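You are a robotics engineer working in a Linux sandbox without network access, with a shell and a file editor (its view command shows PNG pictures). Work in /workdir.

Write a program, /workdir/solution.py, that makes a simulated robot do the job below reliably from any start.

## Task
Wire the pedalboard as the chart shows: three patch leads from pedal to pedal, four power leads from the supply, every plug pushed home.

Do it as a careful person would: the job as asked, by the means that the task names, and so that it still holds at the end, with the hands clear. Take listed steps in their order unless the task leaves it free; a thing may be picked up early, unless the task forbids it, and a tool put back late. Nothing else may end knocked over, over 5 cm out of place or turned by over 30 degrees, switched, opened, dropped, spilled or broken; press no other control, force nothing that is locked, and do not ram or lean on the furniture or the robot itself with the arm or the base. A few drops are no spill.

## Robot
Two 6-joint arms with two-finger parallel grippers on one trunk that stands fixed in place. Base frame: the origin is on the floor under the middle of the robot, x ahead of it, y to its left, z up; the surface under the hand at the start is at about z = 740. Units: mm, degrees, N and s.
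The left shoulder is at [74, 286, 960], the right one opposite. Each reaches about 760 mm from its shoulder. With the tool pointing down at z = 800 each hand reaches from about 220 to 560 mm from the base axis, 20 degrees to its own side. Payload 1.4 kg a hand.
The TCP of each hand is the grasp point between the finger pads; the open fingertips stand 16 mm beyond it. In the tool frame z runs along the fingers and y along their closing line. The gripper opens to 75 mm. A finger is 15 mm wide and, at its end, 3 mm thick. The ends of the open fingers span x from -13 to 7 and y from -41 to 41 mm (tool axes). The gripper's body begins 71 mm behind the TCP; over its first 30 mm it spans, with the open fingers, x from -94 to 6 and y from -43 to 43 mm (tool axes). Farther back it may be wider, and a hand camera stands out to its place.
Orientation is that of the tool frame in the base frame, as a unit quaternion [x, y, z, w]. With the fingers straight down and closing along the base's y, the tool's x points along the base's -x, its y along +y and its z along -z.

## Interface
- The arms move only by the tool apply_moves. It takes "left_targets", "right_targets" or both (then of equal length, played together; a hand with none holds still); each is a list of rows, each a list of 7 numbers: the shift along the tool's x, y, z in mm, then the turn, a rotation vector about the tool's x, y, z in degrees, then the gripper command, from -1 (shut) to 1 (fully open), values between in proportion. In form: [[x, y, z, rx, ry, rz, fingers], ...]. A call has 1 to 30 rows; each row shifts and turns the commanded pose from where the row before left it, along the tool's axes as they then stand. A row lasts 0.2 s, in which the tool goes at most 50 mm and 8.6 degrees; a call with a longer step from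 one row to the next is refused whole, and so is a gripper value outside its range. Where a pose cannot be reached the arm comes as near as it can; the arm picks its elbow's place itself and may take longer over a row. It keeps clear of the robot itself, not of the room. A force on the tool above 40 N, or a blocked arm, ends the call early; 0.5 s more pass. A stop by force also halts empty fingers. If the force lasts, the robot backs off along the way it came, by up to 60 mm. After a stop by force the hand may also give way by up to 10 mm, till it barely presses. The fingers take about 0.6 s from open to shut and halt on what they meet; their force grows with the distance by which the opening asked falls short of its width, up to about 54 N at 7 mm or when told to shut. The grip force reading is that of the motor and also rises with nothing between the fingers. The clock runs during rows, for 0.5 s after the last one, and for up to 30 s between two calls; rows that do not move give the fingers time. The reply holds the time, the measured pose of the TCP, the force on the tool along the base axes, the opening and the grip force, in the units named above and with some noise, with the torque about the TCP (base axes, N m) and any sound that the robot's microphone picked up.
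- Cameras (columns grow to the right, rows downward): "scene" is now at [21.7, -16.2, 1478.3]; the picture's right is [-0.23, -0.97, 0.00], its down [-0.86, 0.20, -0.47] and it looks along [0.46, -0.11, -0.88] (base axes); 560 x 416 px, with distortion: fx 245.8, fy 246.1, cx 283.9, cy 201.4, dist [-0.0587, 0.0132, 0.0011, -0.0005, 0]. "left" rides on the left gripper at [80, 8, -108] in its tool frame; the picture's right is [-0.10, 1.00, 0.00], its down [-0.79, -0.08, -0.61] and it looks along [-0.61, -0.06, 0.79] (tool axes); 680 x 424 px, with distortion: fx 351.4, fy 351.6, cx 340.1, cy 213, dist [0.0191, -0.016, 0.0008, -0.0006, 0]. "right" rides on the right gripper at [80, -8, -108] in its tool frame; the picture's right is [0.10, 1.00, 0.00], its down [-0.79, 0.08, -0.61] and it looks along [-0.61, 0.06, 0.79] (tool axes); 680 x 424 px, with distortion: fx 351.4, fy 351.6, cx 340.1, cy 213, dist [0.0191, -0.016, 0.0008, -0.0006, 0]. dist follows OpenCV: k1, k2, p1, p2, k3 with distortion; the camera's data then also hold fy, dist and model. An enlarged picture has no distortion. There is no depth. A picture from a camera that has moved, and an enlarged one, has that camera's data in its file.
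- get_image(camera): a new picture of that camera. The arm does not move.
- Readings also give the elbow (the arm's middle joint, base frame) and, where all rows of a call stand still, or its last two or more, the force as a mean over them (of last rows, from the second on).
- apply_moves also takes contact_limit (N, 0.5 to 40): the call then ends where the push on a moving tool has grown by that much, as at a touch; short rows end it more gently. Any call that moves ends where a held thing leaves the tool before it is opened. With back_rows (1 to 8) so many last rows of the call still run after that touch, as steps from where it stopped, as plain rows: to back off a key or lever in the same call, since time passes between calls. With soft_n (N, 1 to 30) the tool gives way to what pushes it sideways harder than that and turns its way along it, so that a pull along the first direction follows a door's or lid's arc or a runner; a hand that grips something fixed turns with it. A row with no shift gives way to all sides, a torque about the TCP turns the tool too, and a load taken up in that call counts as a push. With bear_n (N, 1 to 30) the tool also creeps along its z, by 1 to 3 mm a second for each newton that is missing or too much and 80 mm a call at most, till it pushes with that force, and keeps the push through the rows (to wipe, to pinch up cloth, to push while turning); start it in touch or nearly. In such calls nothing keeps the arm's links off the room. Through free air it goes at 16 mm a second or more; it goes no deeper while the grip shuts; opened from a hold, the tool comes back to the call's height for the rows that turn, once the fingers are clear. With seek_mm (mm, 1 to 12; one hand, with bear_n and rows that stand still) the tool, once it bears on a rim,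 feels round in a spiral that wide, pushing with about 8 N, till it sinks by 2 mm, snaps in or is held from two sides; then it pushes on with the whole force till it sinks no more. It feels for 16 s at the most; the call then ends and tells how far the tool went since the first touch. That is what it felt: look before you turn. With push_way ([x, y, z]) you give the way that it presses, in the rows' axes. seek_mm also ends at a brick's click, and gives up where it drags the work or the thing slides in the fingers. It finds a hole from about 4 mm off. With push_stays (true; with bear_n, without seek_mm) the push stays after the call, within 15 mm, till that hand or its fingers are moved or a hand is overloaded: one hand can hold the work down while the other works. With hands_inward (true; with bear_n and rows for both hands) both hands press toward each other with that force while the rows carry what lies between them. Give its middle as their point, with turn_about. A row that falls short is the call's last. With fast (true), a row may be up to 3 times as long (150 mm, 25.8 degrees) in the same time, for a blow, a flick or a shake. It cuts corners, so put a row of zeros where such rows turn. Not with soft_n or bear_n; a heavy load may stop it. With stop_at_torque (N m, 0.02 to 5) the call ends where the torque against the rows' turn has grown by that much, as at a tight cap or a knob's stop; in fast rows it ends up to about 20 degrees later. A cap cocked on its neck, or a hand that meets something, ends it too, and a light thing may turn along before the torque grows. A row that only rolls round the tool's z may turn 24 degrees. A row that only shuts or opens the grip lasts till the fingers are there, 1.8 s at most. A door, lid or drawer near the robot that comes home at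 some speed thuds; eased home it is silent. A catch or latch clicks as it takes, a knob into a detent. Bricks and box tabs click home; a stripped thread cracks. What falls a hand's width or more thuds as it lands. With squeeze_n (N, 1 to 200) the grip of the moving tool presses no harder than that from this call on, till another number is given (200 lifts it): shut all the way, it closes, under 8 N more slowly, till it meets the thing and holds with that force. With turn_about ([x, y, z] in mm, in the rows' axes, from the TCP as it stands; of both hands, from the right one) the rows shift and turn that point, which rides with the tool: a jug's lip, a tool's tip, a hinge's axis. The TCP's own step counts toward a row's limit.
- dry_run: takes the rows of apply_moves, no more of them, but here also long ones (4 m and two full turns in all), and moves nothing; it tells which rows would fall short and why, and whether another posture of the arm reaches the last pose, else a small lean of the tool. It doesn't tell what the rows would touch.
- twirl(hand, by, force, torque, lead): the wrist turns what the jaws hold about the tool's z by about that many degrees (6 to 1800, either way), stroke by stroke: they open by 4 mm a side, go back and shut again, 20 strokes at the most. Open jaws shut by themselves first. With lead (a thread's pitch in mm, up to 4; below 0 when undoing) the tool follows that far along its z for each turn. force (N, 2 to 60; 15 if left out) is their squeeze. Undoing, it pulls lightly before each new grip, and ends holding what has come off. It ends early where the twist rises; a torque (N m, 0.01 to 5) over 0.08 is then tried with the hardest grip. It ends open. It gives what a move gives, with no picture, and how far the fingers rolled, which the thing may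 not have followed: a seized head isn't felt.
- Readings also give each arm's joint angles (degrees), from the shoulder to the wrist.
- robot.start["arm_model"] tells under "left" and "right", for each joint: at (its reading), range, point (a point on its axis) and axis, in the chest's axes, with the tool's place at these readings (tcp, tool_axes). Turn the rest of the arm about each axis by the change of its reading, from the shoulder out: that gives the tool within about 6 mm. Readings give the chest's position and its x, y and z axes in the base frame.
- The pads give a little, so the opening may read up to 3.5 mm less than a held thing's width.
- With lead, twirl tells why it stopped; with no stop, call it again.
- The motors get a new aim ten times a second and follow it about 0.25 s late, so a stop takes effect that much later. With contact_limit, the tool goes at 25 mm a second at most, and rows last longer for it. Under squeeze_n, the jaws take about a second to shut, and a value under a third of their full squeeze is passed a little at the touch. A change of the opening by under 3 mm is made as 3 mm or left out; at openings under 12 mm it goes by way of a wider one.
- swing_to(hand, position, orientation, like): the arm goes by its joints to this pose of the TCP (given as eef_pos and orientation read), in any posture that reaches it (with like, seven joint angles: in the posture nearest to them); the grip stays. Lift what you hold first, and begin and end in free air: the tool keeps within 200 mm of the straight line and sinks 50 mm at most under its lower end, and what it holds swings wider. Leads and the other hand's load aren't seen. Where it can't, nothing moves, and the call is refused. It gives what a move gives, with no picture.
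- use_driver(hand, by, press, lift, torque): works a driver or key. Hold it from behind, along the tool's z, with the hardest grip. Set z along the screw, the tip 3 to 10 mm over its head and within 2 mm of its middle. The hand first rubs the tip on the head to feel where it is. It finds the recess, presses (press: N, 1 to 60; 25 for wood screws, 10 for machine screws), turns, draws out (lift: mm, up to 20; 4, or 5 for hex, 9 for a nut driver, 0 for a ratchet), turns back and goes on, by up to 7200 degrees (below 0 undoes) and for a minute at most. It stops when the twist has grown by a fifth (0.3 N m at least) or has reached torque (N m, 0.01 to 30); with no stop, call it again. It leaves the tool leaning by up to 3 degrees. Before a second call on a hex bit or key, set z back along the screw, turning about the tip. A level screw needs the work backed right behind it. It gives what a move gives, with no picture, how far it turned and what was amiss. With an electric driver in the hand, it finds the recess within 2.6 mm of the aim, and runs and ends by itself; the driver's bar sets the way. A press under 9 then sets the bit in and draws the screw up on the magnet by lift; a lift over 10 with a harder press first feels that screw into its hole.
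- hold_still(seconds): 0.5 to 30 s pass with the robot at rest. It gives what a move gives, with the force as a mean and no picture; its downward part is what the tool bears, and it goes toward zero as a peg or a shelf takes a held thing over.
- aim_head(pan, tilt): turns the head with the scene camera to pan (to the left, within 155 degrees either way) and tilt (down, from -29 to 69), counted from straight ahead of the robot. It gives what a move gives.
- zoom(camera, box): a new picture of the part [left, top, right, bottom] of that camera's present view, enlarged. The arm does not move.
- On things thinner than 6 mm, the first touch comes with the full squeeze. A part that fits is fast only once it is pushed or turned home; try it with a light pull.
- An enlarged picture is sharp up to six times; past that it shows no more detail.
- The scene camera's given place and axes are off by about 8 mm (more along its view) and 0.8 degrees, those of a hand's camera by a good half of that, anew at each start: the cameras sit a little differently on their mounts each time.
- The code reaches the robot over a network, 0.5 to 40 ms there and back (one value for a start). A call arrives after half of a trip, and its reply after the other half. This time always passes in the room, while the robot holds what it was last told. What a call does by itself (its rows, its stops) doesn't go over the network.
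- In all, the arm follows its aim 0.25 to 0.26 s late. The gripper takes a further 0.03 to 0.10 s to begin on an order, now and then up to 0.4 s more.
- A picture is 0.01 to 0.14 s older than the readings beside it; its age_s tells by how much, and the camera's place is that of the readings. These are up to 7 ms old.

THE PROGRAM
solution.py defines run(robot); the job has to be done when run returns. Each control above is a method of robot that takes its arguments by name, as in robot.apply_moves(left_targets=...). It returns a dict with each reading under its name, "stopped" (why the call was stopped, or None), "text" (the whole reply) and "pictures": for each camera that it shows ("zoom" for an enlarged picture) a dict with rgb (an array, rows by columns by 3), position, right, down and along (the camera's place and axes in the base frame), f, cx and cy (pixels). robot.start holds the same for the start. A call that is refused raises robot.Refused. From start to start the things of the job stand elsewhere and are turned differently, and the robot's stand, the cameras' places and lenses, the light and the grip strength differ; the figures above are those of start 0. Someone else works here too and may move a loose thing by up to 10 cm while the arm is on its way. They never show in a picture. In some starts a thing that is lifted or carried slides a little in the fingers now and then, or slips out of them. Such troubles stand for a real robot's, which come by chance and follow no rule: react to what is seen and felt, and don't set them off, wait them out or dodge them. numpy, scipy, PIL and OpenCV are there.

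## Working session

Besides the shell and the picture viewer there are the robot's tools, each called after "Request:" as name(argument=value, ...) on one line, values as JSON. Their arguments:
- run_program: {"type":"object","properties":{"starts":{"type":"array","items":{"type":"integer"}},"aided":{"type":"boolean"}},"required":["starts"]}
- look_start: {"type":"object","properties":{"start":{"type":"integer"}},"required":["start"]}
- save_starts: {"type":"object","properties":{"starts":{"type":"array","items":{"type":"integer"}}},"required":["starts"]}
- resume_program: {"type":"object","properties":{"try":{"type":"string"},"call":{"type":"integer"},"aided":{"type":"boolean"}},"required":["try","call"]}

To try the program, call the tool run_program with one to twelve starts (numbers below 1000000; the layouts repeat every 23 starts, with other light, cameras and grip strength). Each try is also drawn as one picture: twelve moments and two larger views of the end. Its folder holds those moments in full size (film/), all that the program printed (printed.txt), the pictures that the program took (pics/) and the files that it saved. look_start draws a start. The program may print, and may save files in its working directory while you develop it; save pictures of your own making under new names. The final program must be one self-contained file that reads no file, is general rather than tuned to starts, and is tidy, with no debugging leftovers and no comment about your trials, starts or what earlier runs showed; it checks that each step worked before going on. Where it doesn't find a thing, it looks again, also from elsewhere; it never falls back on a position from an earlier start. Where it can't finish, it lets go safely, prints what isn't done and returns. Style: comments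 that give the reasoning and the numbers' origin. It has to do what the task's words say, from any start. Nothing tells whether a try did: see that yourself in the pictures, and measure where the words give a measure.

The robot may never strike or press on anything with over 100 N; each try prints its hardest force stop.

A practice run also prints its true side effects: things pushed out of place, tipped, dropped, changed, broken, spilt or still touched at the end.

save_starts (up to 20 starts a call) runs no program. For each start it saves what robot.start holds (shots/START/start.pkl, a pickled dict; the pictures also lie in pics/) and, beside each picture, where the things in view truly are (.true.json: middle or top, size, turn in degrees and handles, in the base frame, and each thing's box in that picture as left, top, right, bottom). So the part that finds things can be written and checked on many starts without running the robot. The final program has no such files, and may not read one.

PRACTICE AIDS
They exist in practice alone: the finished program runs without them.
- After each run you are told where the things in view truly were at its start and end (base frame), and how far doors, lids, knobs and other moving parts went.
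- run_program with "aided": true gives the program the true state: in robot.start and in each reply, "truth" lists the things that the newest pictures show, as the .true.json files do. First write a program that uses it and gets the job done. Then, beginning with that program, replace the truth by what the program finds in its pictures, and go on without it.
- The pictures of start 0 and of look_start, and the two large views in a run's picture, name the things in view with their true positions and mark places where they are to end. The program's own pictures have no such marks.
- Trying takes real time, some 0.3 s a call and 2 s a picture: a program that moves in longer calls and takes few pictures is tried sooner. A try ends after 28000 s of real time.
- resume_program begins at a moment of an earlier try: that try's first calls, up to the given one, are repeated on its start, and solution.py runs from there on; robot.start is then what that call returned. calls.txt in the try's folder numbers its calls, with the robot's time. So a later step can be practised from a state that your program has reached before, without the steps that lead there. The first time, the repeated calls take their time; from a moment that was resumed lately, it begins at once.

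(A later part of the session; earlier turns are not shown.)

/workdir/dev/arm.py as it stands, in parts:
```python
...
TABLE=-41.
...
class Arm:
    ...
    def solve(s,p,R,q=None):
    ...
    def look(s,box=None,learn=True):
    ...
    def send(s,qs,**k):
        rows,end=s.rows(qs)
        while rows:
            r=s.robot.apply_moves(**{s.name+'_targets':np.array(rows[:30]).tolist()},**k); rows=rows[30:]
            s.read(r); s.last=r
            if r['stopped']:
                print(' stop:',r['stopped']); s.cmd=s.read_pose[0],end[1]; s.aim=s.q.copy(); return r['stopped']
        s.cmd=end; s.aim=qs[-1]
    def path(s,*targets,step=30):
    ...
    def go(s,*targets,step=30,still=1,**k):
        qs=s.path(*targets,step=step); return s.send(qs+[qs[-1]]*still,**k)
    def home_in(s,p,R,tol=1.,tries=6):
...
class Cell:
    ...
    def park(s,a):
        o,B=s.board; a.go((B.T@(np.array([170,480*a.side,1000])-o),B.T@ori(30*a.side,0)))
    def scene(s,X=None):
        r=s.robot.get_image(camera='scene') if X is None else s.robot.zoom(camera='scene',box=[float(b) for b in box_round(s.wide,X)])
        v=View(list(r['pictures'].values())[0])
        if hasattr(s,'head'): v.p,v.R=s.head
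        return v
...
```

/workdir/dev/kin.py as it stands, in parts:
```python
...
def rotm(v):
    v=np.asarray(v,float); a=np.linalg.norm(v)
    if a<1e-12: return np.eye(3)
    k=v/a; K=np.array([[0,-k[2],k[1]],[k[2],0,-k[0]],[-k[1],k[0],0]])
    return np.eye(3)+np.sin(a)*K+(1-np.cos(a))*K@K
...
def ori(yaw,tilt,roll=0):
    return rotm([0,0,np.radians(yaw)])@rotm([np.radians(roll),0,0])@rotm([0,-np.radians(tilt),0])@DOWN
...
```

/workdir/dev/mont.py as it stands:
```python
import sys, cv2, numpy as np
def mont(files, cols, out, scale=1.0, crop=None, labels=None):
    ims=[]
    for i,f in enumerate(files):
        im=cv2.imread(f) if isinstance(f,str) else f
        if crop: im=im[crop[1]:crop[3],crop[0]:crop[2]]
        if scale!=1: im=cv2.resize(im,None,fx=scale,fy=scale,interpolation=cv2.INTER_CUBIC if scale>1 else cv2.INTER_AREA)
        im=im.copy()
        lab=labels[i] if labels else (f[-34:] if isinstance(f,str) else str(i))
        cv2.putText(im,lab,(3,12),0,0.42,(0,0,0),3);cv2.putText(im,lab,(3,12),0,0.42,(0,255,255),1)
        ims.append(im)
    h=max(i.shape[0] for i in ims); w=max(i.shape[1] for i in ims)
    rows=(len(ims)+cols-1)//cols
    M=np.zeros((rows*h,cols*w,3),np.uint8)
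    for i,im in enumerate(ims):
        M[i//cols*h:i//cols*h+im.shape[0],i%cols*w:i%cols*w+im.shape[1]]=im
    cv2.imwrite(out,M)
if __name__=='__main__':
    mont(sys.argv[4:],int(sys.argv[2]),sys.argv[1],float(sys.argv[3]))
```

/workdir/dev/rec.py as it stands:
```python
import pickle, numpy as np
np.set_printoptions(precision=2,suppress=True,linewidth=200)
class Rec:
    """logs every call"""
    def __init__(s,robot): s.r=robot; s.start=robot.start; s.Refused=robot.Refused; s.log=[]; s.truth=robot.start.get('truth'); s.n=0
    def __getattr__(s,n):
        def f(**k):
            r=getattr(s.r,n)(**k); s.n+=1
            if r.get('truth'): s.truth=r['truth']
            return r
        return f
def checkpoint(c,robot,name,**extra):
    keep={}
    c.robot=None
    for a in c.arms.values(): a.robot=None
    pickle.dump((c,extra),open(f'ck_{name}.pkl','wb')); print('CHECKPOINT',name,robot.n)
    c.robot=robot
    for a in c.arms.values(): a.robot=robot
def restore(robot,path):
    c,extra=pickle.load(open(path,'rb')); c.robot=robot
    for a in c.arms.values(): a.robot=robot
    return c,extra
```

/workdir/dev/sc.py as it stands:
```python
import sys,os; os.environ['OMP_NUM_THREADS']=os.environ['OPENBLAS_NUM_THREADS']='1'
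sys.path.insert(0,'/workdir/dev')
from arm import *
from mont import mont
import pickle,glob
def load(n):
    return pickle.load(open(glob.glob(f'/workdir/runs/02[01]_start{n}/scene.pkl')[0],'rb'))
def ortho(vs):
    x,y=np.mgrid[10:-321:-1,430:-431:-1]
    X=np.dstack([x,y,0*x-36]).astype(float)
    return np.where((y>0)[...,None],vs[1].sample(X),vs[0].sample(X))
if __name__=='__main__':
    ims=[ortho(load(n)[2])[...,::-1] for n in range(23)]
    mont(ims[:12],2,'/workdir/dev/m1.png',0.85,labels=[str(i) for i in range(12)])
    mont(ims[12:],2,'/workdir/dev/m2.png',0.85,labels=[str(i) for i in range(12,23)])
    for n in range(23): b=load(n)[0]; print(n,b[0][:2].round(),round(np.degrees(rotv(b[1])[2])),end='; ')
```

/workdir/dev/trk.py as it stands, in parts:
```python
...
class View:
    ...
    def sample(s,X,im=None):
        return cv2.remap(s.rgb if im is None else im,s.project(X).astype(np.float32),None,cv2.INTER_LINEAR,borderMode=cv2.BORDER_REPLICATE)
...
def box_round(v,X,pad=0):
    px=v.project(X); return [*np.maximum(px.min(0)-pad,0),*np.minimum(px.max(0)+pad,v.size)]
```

```bash
cd /workdir && cat runs/019_start0/printed.txt | cut -c1-220 | tail -40; cat runs/017_start0/calls.txt | head -70; cat start0/pics/000_scene.json | head -50; ls shots | head -30
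```

```text
touch tip [  -0.7 -167.5   -1.2] rot [-0.   0.2  0.1] F [-1.8  0.6  0.3] dq [ 0.8 -1.   0.4] lag 4.0 [] 
1 tip [   2.1 -167.7    0.3] rot [-0.1  0.1  0.2] F [-1.8 -0.3 -0.4] dq [ 0.2 -0.4 -1. ] lag 6.0 [] 
1 tip [   4.5 -168.5   -0.4] rot [-0.3  0.1  0. ] F [-1.1 -0.2 -0.5] dq [ 0.2 -0.6 -0.8] lag 7.0 [] 
2 tip [  10.3 -168.5    1. ] rot [-0.3 -0.4  0. ] F [ 2.8 -0.6 -1.6] dq [-0.  -0.3 -1.6] lag 10.0 [] 
2 tip [  10.8 -168.7   -0.2] rot [-0.3  0.3  0. ] F [-4.   0.5  0.4] dq [ 0.4 -0.9 -2.2] lag 14.0 [] 
3 tip [  11.6 -168.6   -0. ] rot [-0.3  0.3  0. ] F [-2.9  0.1  2.2] dq [ 0.4 -1.1 -3.2] lag 20.0 [] 
4 tip [  11.1 -168.6   -0.9] rot [-0.2  0.4 -0.1] F [-6.4  0.5  2.1] dq [ 0.5 -1.5 -4.2] lag 26.0 [] 
5 tip [  11.9 -168.6   -0.3] rot [-0.2  0.3 -0.1] F [-6.4 -1.2  1.1] dq [ 0.5 -1.4 -5.2] lag 32.0 [] ([11.1, -167.7, 0.0], 90)
6 tip [  13.6 -168.2   -0.6] rot [-0.2  0.3  0.1] F [-6.7 -0.6  1.7] dq [ 0.3 -1.4 -6.2] lag 36.0 [] ([13.1, -167.8, 0.0], 90)
6 tip [  15.6 -168.3   -0.2] rot [-0.2  0.   0.1] F [-6.2  0.1  1.2] dq [ 0.4 -1.6 -6. ] lag 36.0 [] ([15.1, -167.9, 0.0], 90)
7 tip [  17.5 -168.3   -0.5] rot [-0.2 -0.1  0.1] F [-8.7 -0.7  1.9] dq [ 0.5 -2.  -6.7] lag 42.0 [] ([17.1, -168.0, 0.0], 90)
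7 tip [  17.9 -168.3   -0.7] rot [-0.2  0.2  0.1] F [-8.5 -0.4  2.8] dq [ 0.6 -2.1 -7.1] lag 44.0 [] ([17.1, -168.0, 0.0], 90)
8 tip [  18.2 -168.4   -0.7] rot [-0.2  0.6  0.1] F [-9.7  0.6  2.5] dq [ 0.5 -1.8 -8.9] lag 49.0 [] ([18.1, -168.1, 0.0], 90)
8 tip [  18.2 -168.4   -0.7] rot [-0.2  0.6  0.1] F [-12.4  -0.2   4.4] dq [ 0.5 -1.9 -8.8] lag 49.0 [] ([18.1, -168.1, 0.0], 90)
10 tip [  18.8 -168.4   -0.2] rot [-0.1  0.5 -0. ] F [-12.2  -0.2   5. ] dq [  0.6  -2.1 -10.9] lag 61.0 [] ([18.1, -168.1, 0.0], 90)
12 tip [  18.7 -168.4   -0.7] rot [-0.1  0.6 -0. ] F [-15.5  -0.6   6.2] dq [  0.6  -2.6 -13.1] lag 73.0 [] ([18.1, -168.1, 0.0], 90)
14 tip [  19.3 -168.    -0.7] rot [-0.1  0.6  0.1] F [-14.8  -1.    6.3] dq [  0.6  -2.7 -15.3] lag 84.0 [] ([19.1, -168.1, 0.0], 90)
15 tip [  19.9 -167.7   -0.8] rot [-0.1  0.6  0.1] F [-17.   -0.3   7.6] dq [  0.6  -2.9 -16.3] lag 90.0 [] ([19.1, -168.1, 0.0], 90)
16 tip [  20.1 -167.6   -0.7] rot [-0.1  0.5  0.2] F [-16.8   0.3   8.6] dq [  0.8  -3.3 -17.3] lag 96.0 [] ([19.1, -168.1, 0.0], 90)
17 tip [  19.9 -167.6   -0.8] rot [-0.1  0.6  0.2] F [-19.5  -0.8   8.3] dq [  0.8  -3.5 -18.4] lag 102.0 [] ([19.1, -168.1, 0.0], 90)
18 tip [  21.2 -167.7   -1.3] rot [-0.1  0.6  0.2] F [-18.6  -0.5   5.9] dq [  0.5  -3.3 -19.6] lag 106.0 [] ([21.1, -168.2, 0.0], 90)
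19 tip [  24.2 -167.3   -0.9] rot [-0.2 -0.   0.2] F [-19.2  -0.8   8.5] dq [  0.6  -3.8 -19.7] lag 112.0 [] ([24.2, -167.4, 0.0], 91)
20 tip [  26.2 -167.3   -0.3] rot [-0.2 -0.2  0.1] F [-22.7  -0.9  10.5] dq [  0.9  -4.5 -20.6] lag 119.0 [] ([25.2, -167.4, 0.0], 91)
21 tip [  28.8 -167.3   -1.1] rot [-0.2 -0.   0.2] F [-21.3  -2.    8.3] dq [  0.7  -4.3 -22. ] lag 125.0 ['heard: snap'] ([28.2, -167.6, 0.0], 91)
 look right 20 inn [-3.8 -1.2 -0.5] [-0.21  0.66 -0.09] res [-2.7 -0.8 -0.2] [-0.16  0.58 -0.08]
1 3.8 s apply_moves
2 6.3 s apply_moves
3 7.5 s aim_head
4 7.6 s get_image
5 7.7 s zoom
6 11.6 s apply_moves
7 11.6 s get_image
8 15.1 s apply_moves
9 15.1 s get_image
10 18.2 s apply_moves
11 18.2 s get_image
12 21.1 s apply_moves
13 21.1 s get_image
14 24.7 s apply_moves
15 29.3 s apply_moves
16 29.4 s get_image
17 32.6 s apply_moves
18 32.6 s get_image
19 35.5 s apply_moves
20 35.5 s get_image
21 38.0 s apply_moves
22 38.0 s get_image
23 43.7 s apply_moves
24 49.1 s apply_moves
25 55.7 s apply_moves
26 55.7 s get_image
27 55.8 s zoom
28 57.0 s apply_moves
29 57.9 s apply_moves
30 58.0 s get_image
31 58.0 s zoom
32 59.8 s apply_moves
33 59.8 s get_image
34 59.9 s zoom
35 61.3 s apply_moves
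36 61.3 s get_image
37 61.4 s zoom
38 64.6 s apply_moves
39 64.6 s get_image
40 64.8 s zoom
41 65.9 s apply_moves
42 66.0 s get_image
43 67.0 s apply_moves
44 67.9 s apply_moves
45 68.8 s apply_moves
46 69.8 s apply_moves
47 70.7 s apply_moves
48 71.7 s apply_moves
49 71.7 s get_image
50 71.8 s zoom
51 72.8 s apply_moves
52 73.7 s apply_moves
53 74.7 s apply_moves
54 75.6 s apply_moves
55 76.5 s apply_moves
56 77.5 s apply_moves
57 78.4 s apply_moves
58 79.4 s apply_moves
59 80.3 s apply_moves
60 81.3 s apply_moves
61 81.3 s get_image
62 81.4 s zoom
63 83.6 s apply_moves
64 85.9 s apply_moves
65 88.7 s apply_moves
66 91.8 s apply_moves
67 95.6 s apply_moves
68 96.8 s apply_moves
69 97.7 s apply_moves
70 97.7 s get_image
{"position": [21.7, -16.2, 1478.3], "right": [-0.2318, -0.9728, 0.0], "down": [-0.8572, 0.2042, -0.4728], "along": [0.46, -0.1096, -0.8811], "f": 245.8, "cx": 283.9, "cy": 201.4, "fy": 246.1, "dist": [-0.0587, 0.0132, 0.0011, -0.0005, 0], "model": "radial", "age_s": 0.055}0
1
10
11
12
13
14
15
16
17
18
19
2
20
21
22
3
4
5
6
7
8
9
```

View /workdir/dev/m1.png

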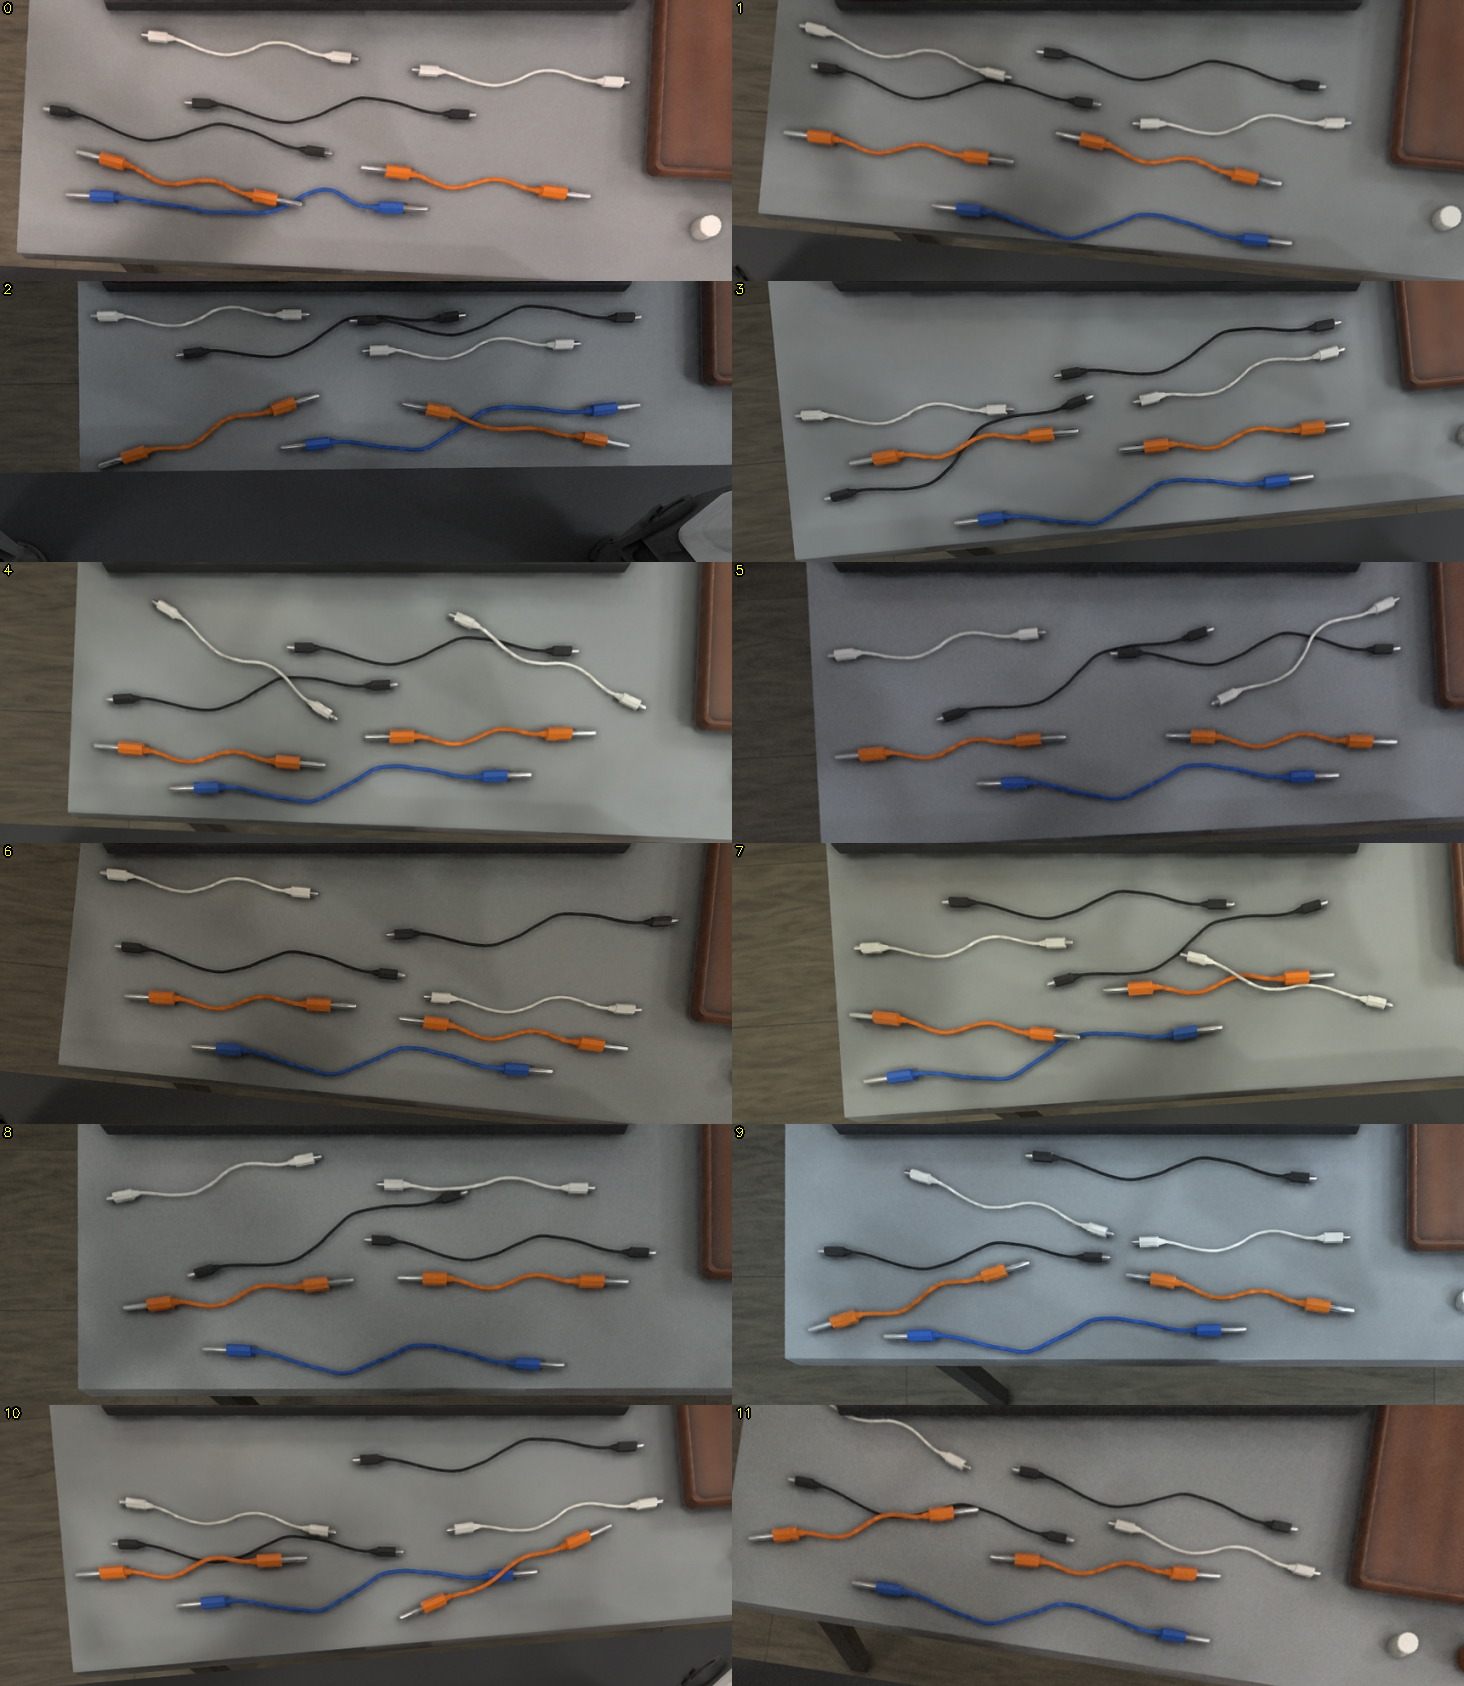

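```bash
cd /workdir && ls runs/017_start0/pics && python3 - <<'E'
import sys; sys.path.insert(0,'dev')
from sc import *
d=pickle.load(open('runs/017_start0/data.pkl','rb'))
ims=[];lab=[]
for name,tag,v,z,pose,tr,op in d:
    print(name,tag,v.rgb.shape,z.rgb.shape,z.f,tr,op)
    if tag in('hover','down','lift','pre','home','off'):
        ims+=[v.rgb[...,::-1],cv2.resize(z.rgb[...,::-1],(680,424))]; lab+=[tag,tag+' zoom']
mont(ims[:12],2,'dev/m1.png',0.9,labels=lab)
E
```

```text
037_right.json
037_right.png
038_zoom.json
038_zoom.png
041_right.json
041_right.png
042_zoom.json
042_zoom.png
044_right.json
044_right.png
045_zoom.json
045_zoom.png
048_right.json
048_right.png
049_zoom.json
049_zoom.png
051_right.json
051_right.png
052_zoom.json
052_zoom.png
054_right.json
054_right.png
062_right.json
062_right.png
063_zoom.json
063_zoom.png
076_right.json
076_right.png
077_zoom.json
077_zoom.png
088_right.json
088_right.png
089_zoom.json
089_zoom.png
091_right.json
091_right.png
092_zoom.json
092_zoom.png
095_right.json
095_right.png
096_zoom.json
096_zoom.png
098_right.json
098_right.png
orange hover (424, 680, 3) (423, 680, 3) [1407.3 1407.3] (array([-191.8,  -25.8,  -35. ]), 90) 26.2
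orange down (424, 680, 3) (423, 680, 3) [1986.9 1986.9] (array([-191.8,  -25.8,  -35. ]), 90) 26.2
orange shut (424, 680, 3) (423, 680, 3) [1986.9 1986.9] (array([-190.8,  -25.8,  -34. ]), 90) 12.1
orange lift (424, 680, 3) (423, 680, 3) [1986.9 1986.9] (array([-194.8,  -26.6,   21. ]), 90) 12.1
orange stage (424, 680, 3) (423, 680, 3) [1986.9 1986.9] (array([ -65.8, -164.5,   39. ]), 90) 11.9
orange pre (424, 680, 3) (423, 680, 3) [1986.9 1986.9] (array([ -37.8, -165.9,   -2. ]), 90) 11.9
orange in (424, 680, 3) (423, 680, 3) [1986.9 1986.9] (array([ -15.9, -168. ,    0. ]), 90) 11.9
orange home (424, 680, 3) (423, 680, 3) [1986.9 1986.9] (array([  11.9, -173.5,    0. ]), 89) 11.9
orange open (424, 680, 3) (423, 680, 3) [1986.9 1986.9] (array([  11.9, -173.5,    0. ]), 90) 20.9
orange off (424, 680, 3) (423, 680, 3) [1407.3 1407.3] (array([  11.9, -173.5,    0. ]), 90) 20.9
```

View /workdir/dev/m1.png

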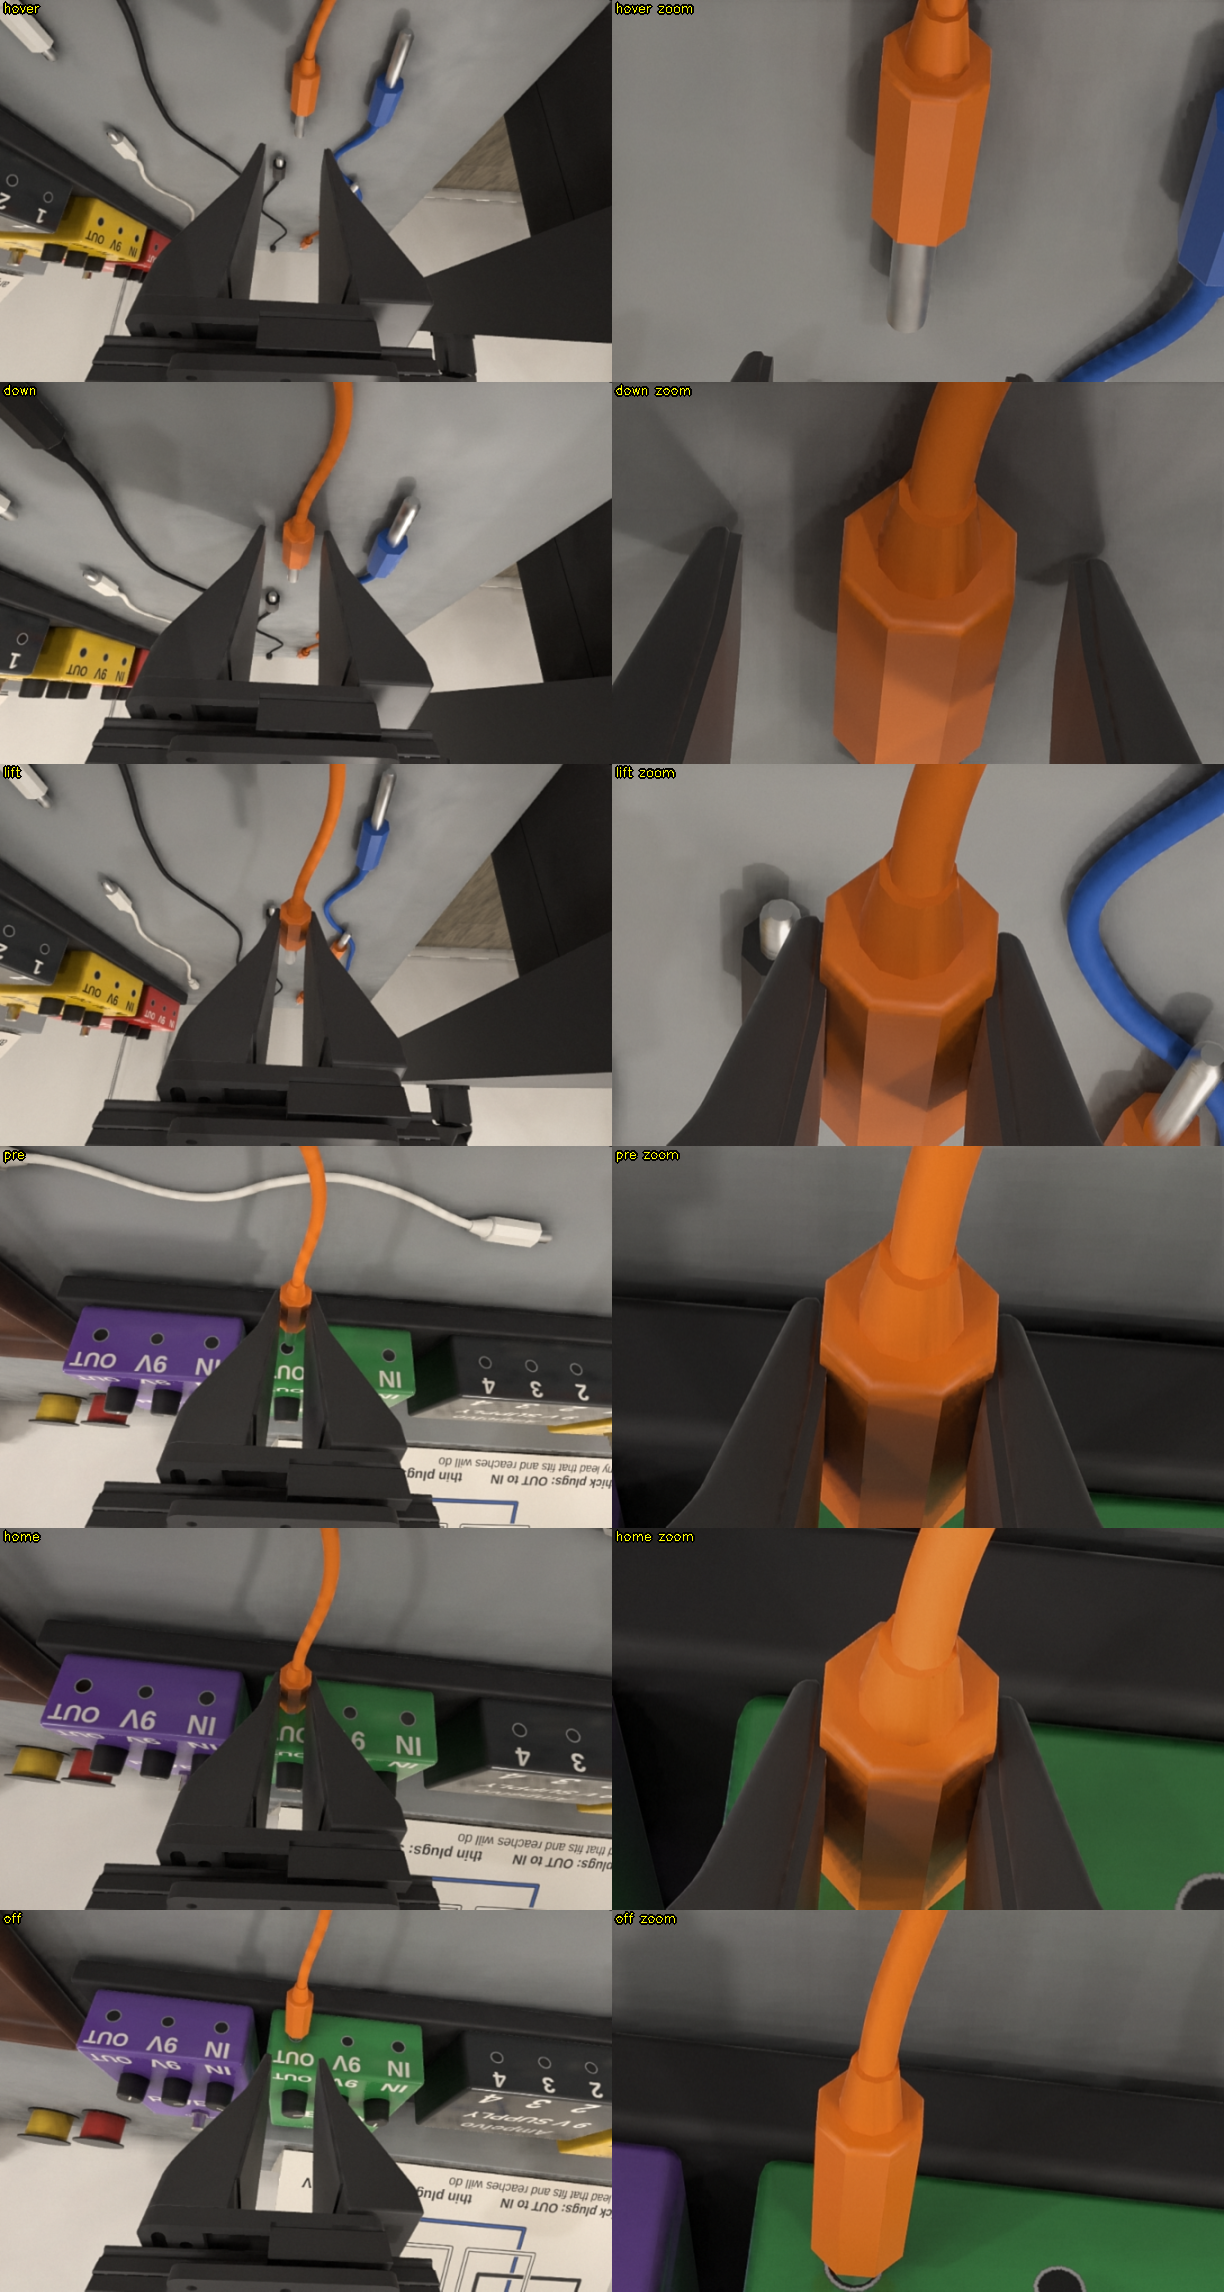

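```bash
cd /workdir && df -h . | tail -1 && tail -8 runs/009_start0/printed.txt | cut -c1-330 && cat > solution.py <<'E'
import sys; sys.path.insert(0,'/workdir/dev')
from arm import *
from rec import *
def run(robot):
    robot=Rec(robot); c,_=restore(robot,'/workdir/runs/009_start0/ck_cal.pkl'); robot.n=23
    a=c.arms['right']; l=c.arms['left']; data=[]
    c.park(l)
    a.width=24
    for p,R in(((-60,-20,200),ori(30,65)),((-60,-20,200),ori(30,65)@rotm([0,0,np.pi/2])),((-60,-20,200),ori(30,65)@rotm([0,0,-np.pi/2]))):
        q,m=a.solve(np.array(p),R,a.q); print(q,m)
        a.send([a.aim+(q-a.aim)*t for t in np.linspace(0,1,14)]+[q,q])
        p,R=a.pose()
        v=c.scene(np.array([p+R@[x,y,z] for x in(-110,110) for y in(-70,70) for z in(-170,30)])); w=c.scene(np.array([p+R@[x,y,z] for x in(-40,40) for y in(-50,50) for z in(-80,30)]))
        data.append((p,R,v,w))
    pickle.dump(data,open('data.pkl','wb'))
    T=np.array([-110,-290,TABLE+26]); R=ori(0,30)
    q,m=a.solve(T+[0,0,150],R); a.send([a.aim+(q-a.aim)*t for t in np.linspace(0,1,14)]+[q,q])
    a.go((T+[0,0,20],R)); a.look(); a.home_in(T,R)
    for dz in range(0,22,2):
        q=a.solve(T-[0,0,dz],R,a.q)[0]; a.send([q,q]); print(26-dz,(a.pose()[0]-[0,0,TABLE]).round(1),a.force)
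E
```

```text
/dev/vda        252G  2.1G   80G   3% /
left_gripper_force: 0.0
left_joint angles: [-42.2, 8.9, 0.0, 93.0, 81.5, 89.4, -13.4]
left_elbow: [104.8, 340.9, 1221.0]
right_eef_pos: [501.5, -283.8, 792.5]
right_orientati None
tip at [  16.51 -168.44   -1.58] [-5.1 -1.   3.3]
 look right 18 inn [-1.6 -0.  -0.3] [-0.12  0.43  0.  ] res [-0.8  0.  -0. ] [-0.1   0.36  0.01]
   T 43 [('lead', [-119.5, -152.1, -17.0], None, None), ('plug', [-18.8, -161.2, 0.0], -4.0, 91), ('plug', [-218.4, -128.9, -34.0], -168.0, 82)]
```

Request:
resume_program(try="009_start0", call=23)

```text
start 0: the program ran to its end; ended at 87 s after 29 calls; force stops 0; side effects: none; picture: runs/022_start0/film.png
truly, at the start (base frame, mm): orange patch lead middle [298.0, 83.0, 743.0]; orange patch plug middle [319.0, 184.0, 746.0], turned -54.0 degrees; orange patch plug middle [281.0, -19.0, 747.0], turned 136.0 degrees; orange patch lead middle [313.0, -253.0, 743.0]; orange patch plug middle [321.0, -151.0, 746.0], turned -164.0 degrees; orange patch plug middle [305.0, -356.0, 746.0], turned -164.0 degrees; blue patch lead middle [276.0, 11.0, 743.0]; blue patch plug middle [274.0, 193.0, 746.0], turned 168.0 degrees; blue patch plug middle [278.0, -166.0, 746.0], turned -165.0 degrees; black power lead middle [356.0, 87.0, 742.0]; black power plug middle [372.0, 238.0, 745.0], turned -176.0 degrees; black power plug middle [340.0, -64.0, 745.0], turned -176.0 degrees; white power lead middle [441.0, -301.0, 742.0]; white power plug middle [442.0, -192.0, 745.0], turned -167.0 degrees; white power plug middle [440.0, -410.0, 745.0], turned -169.0 degrees; white power lead middle [459.0, 19.0, 742.0]
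truly, at the end (base frame, mm): orange patch lead middle [298.0, 83.0, 743.0]; orange patch plug middle [319.0, 184.0, 746.0], turned -54.0 degrees; orange patch plug middle [281.0, -19.0, 747.0], turned 136.0 degrees; orange patch lead middle [313.0, -253.0, 743.0]; orange patch plug middle [321.0, -151.0, 746.0], turned -164.0 degrees; orange patch plug middle [305.0, -356.0, 746.0], turned -164.0 degrees; blue patch lead middle [276.0, 11.0, 743.0]; blue patch plug middle [274.0, 193.0, 746.0], turned 168.0 degrees; blue patch plug middle [278.0, -166.0, 746.0], turned -165.0 degrees; black power lead middle [356.0, 87.0, 742.0]; black power plug middle [372.0, 238.0, 745.0], turned -176.0 degrees; black power plug middle [340.0, -64.0, 745.0], turned -176.0 degrees; white power lead middle [441.0, -301.0, 742.0]; white power plug middle [442.0, -192.0, 745.0], turned -167.0 degrees; white power plug middle [440.0, -410.0, 745.0], turned -169.0 degrees; white power lead middle [459.0, 19.0, 742.0]
[ 16.24  -4.7  132.14 -12.02  72.8   -5.65] 42.86008873411927
[  7.03  -0.3  137.93 -20.79  64.59  79.91] 37.0671427145509
[ 24.21  -5.93 143.73 -23.06  79.98 -92.07] 25.93287997449488
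 look right 10 inn [-0.1  1.3 -0.3] [ 0.01  0.04 -0.03] res [-0.   0.3  0. ] [-0.02  0.03 -0.02]
 home 5 [0.6 0.4 0.4]
26 [-109.6 -289.6   26.5] [ 0.5 -0.4  0.7]
24 [-109.8 -290.2   26.3] [-0.2  0.1 -0.1]
22 [-109.5 -289.9   24. ] [ 0.3 -0.5 -1.2]
20 [-109.4 -290.    22.8] [ 0.1 -0.3  1.3]
18 [-109.8 -290.1   19.4] [-0.7  0.4  0.9]
16 [-109.6 -290.    19.2] [-1.  -0.2  2.5]
14 [-109.6 -290.    19. ] [-1.9 -0.2  4.8]
12 [-109.5 -289.9   18.9] [-3.1  0.6  7.4]
10 [-109.7 -289.8   18.8] [-3.5  0.6  9.2]
8 [-109.7 -289.9   18.6] [-2.8  0.6 10.8]
6 [-109.5 -289.4   18.5] [-5.6  1.8 11.4]
```

```bash
cd /workdir && python3 - <<'E'
import sys; sys.path.insert(0,'dev')
from sc import *
d=pickle.load(open('runs/022_start0/data.pkl','rb'))
ims=[]
for k,(p,R,v,w) in enumerate(d):
    for view,s,zr,ur in((v,2.8,(-170,30),(-110,110)),(w,6,(-70,25),(-51,51))):
        z,u=np.meshgrid(np.arange(zr[0],zr[1],1/s),np.arange(ur[0],ur[1],1/s),indexing='ij')
        X=p+z[...,None]*R[:,2]+u[...,None]*R[:,1 if k==0 else 0]
        im=view.sample(X)[...,::-1].copy()
        im=np.uint8(255*(im/255.)**.6)
        st=20 if s<4 else 10
        for g in range(-200,200,st):
            if zr[0]<=g<zr[1]: y=int((g-zr[0])*s); im[y,::3]=(0,255,0) if g else (0,0,255); cv2.putText(im,str(g),(2,y),0,.35,(0,255,255))
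            if ur[0]<=g<ur[1]: x=int((g-ur[0])*s); im[::3,x]=(0,255,0) if g else (0,0,255); cv2.putText(im,str(g),(x,im.shape[0]-4),0,.35,(0,255,255))
        ims.append(im)
    print((R.T@(v.p-p)).round())
mont(ims,2,'dev/m1.png',1)
E
```

```text
[-331.  342. -479.]
[ 339.  338. -473.]
[-343. -333. -478.]
```

View /workdir/dev/m1.png

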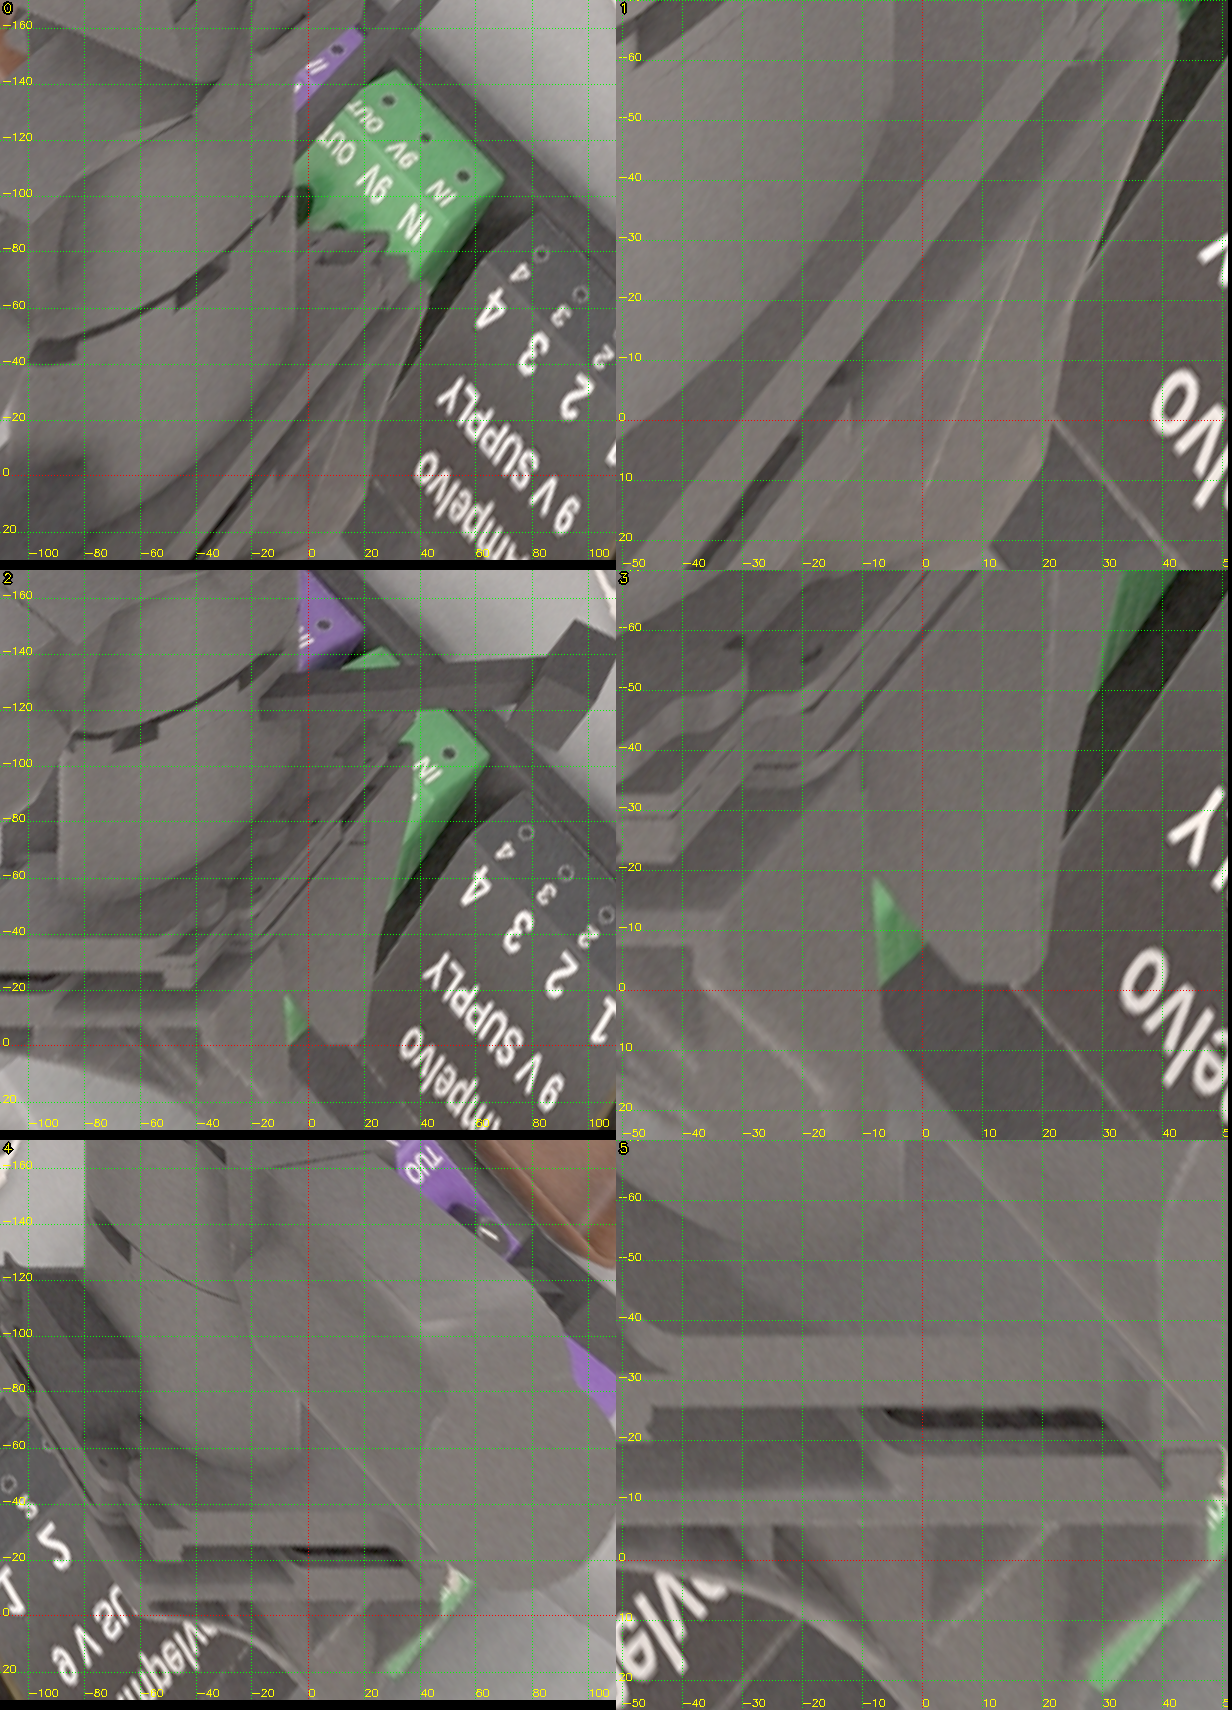

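```bash
cd /workdir && cat > solution.py <<'E'
import sys; sys.path.insert(0,'/workdir/dev')
from arm import *
from rec import *
def run(robot):
    robot=Rec(robot); c,_=restore(robot,'/workdir/runs/009_start0/ck_cal.pkl'); robot.n=23
    a=c.arms['right']; l=c.arms['left']; data=[]
    c.park(l); a.width=24; l.width=75
    a.go(((-130,-120,60),ori(0,0)))
    q,m=l.solve(np.array([-130,110,130]),ori(-90,50)); print(q,m)
    l.send([l.aim+(q-l.aim)*t for t in np.linspace(0,1,14)]+[q,q]); l.look()
    for yaw in (0,90,-90):
        a.go(((-130,-120,60),ori(yaw,0)),still=2)
        p,R=a.pose(); v=l.look(learn=False)
        w=l.look(box_round(v,np.array([p+R@[x,y,z] for x in(-40,40) for y in(-50,50) for z in(-80,30)])),learn=False)
        data.append((p,R,v,w))
    pickle.dump(data,open('data.pkl','wb'))
E
```

```text
(no output)
```

Request:
resume_program(try="009_start0", call=23)

```text
start 0: the program ran to its end; ended at 70 s after 13 calls; force stops 0; side effects: none; picture: runs/023_start0/film.png
truly, at the start (base frame, mm): orange patch lead middle [298.0, 83.0, 743.0]; orange patch plug middle [319.0, 184.0, 746.0], turned -54.0 degrees; orange patch plug middle [281.0, -19.0, 747.0], turned 136.0 degrees; orange patch lead middle [313.0, -253.0, 743.0]; orange patch plug middle [321.0, -151.0, 746.0], turned -164.0 degrees; orange patch plug middle [305.0, -356.0, 746.0], turned -164.0 degrees; blue patch lead middle [276.0, 11.0, 743.0]; blue patch plug middle [274.0, 193.0, 746.0], turned 168.0 degrees; blue patch plug middle [278.0, -166.0, 746.0], turned -165.0 degrees; black power lead middle [356.0, 87.0, 742.0]; black power plug middle [372.0, 238.0, 745.0], turned -176.0 degrees; black power plug middle [340.0, -64.0, 745.0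], turned -176.0 degrees; white power lead middle [441.0, -301.0, 742.0]; white power plug middle [442.0, -192.0, 745.0], turned -167.0 degrees; white power plug middle [440.0, -410.0, 745.0], turned -169.0 degrees; white power lead middle [459.0, 19.0, 742.0]
truly, at the end (base frame, mm): orange patch lead middle [298.0, 83.0, 743.0]; orange patch plug middle [319.0, 184.0, 746.0], turned -54.0 degrees; orange patch plug middle [281.0, -19.0, 747.0], turned 136.0 degrees; orange patch lead middle [313.0, -253.0, 743.0]; orange patch plug middle [321.0, -151.0, 746.0], turned -164.0 degrees; orange patch plug middle [305.0, -356.0, 746.0], turned -164.0 degrees; blue patch lead middle [276.0, 11.0, 743.0]; blue patch plug middle [274.0, 193.0, 746.0], turned 168.0 degrees; blue patch plug middle [278.0, -166.0, 746.0], turned -165.0 degrees; black power lead middle [356.0, 87.0, 742.0]; black power plug middle [372.0, 238.0, 745.0], turned -176.0 degrees; black power plug middle [340.0, -64.0, 745.0], turned -176.0 degrees; white power lead middle [441.0, -301.0, 742.0]; white power plug middle [442.0, -192.0, 745.0], turned -167.0 degrees; white power plug middle [440.0, -410.0, 745.0], turned -169.0 degrees; white power lead middle [459.0, 19.0, 742.0]
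[ 32.71  19.85 106.32  22.11  50.29 -37.21] 48.29153919612249
 look left 7 inn [-1.4 -1.7  0.5] [-0.14  0.29  0.03] res [-0.8  0.2  0.2] [-0.03  0.1   0.09]
```

```bash
cd /workdir && python3 - <<'E'
import sys; sys.path.insert(0,'dev')
from sc import *
d=pickle.load(open('runs/023_start0/data.pkl','rb'))
ims=[]
for k,(p,R,v,w) in enumerate(d):
    for view,s,zr,ur in((v,2.4,(-200,30),(-128,128)),(w,6,(-70,25),(-51,51))):
        z,u=np.meshgrid(np.arange(zr[0],zr[1],1/s),np.arange(ur[0],ur[1],1/s),indexing='ij')
        X=p+z[...,None]*R[:,2]+u[...,None]*R[:,0 if k==0 else 1]+(12*R[:,1] if k==0 else 0)
        im=view.sample(X)[...,::-1].copy()
        im=np.uint8(255*(im/255.)**.6)
        st=20 if s<4 else 10
        for g in range(-200,200,st):
            if zr[0]<=g<zr[1]: y=int((g-zr[0])*s); im[y,::3]=(0,255,0) if g else (0,0,255); cv2.putText(im,str(g),(2,y),0,.35,(0,255,255))
            if ur[0]<=g<ur[1]: x=int((g-ur[0])*s); im[::3,x]=(0,255,0) if g else (0,0,255); cv2.putText(im,str(g),(x,im.shape[0]-4),0,.35,(0,255,255))
        ims.append(im)
    print((R.T@(v.p-p)).round())
mont(ims,2,'dev/m1.png',1)
E
```

```text
[-28. 365. -74.]
[-366.  -25.  -78.]
[362.  34. -76.]
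```

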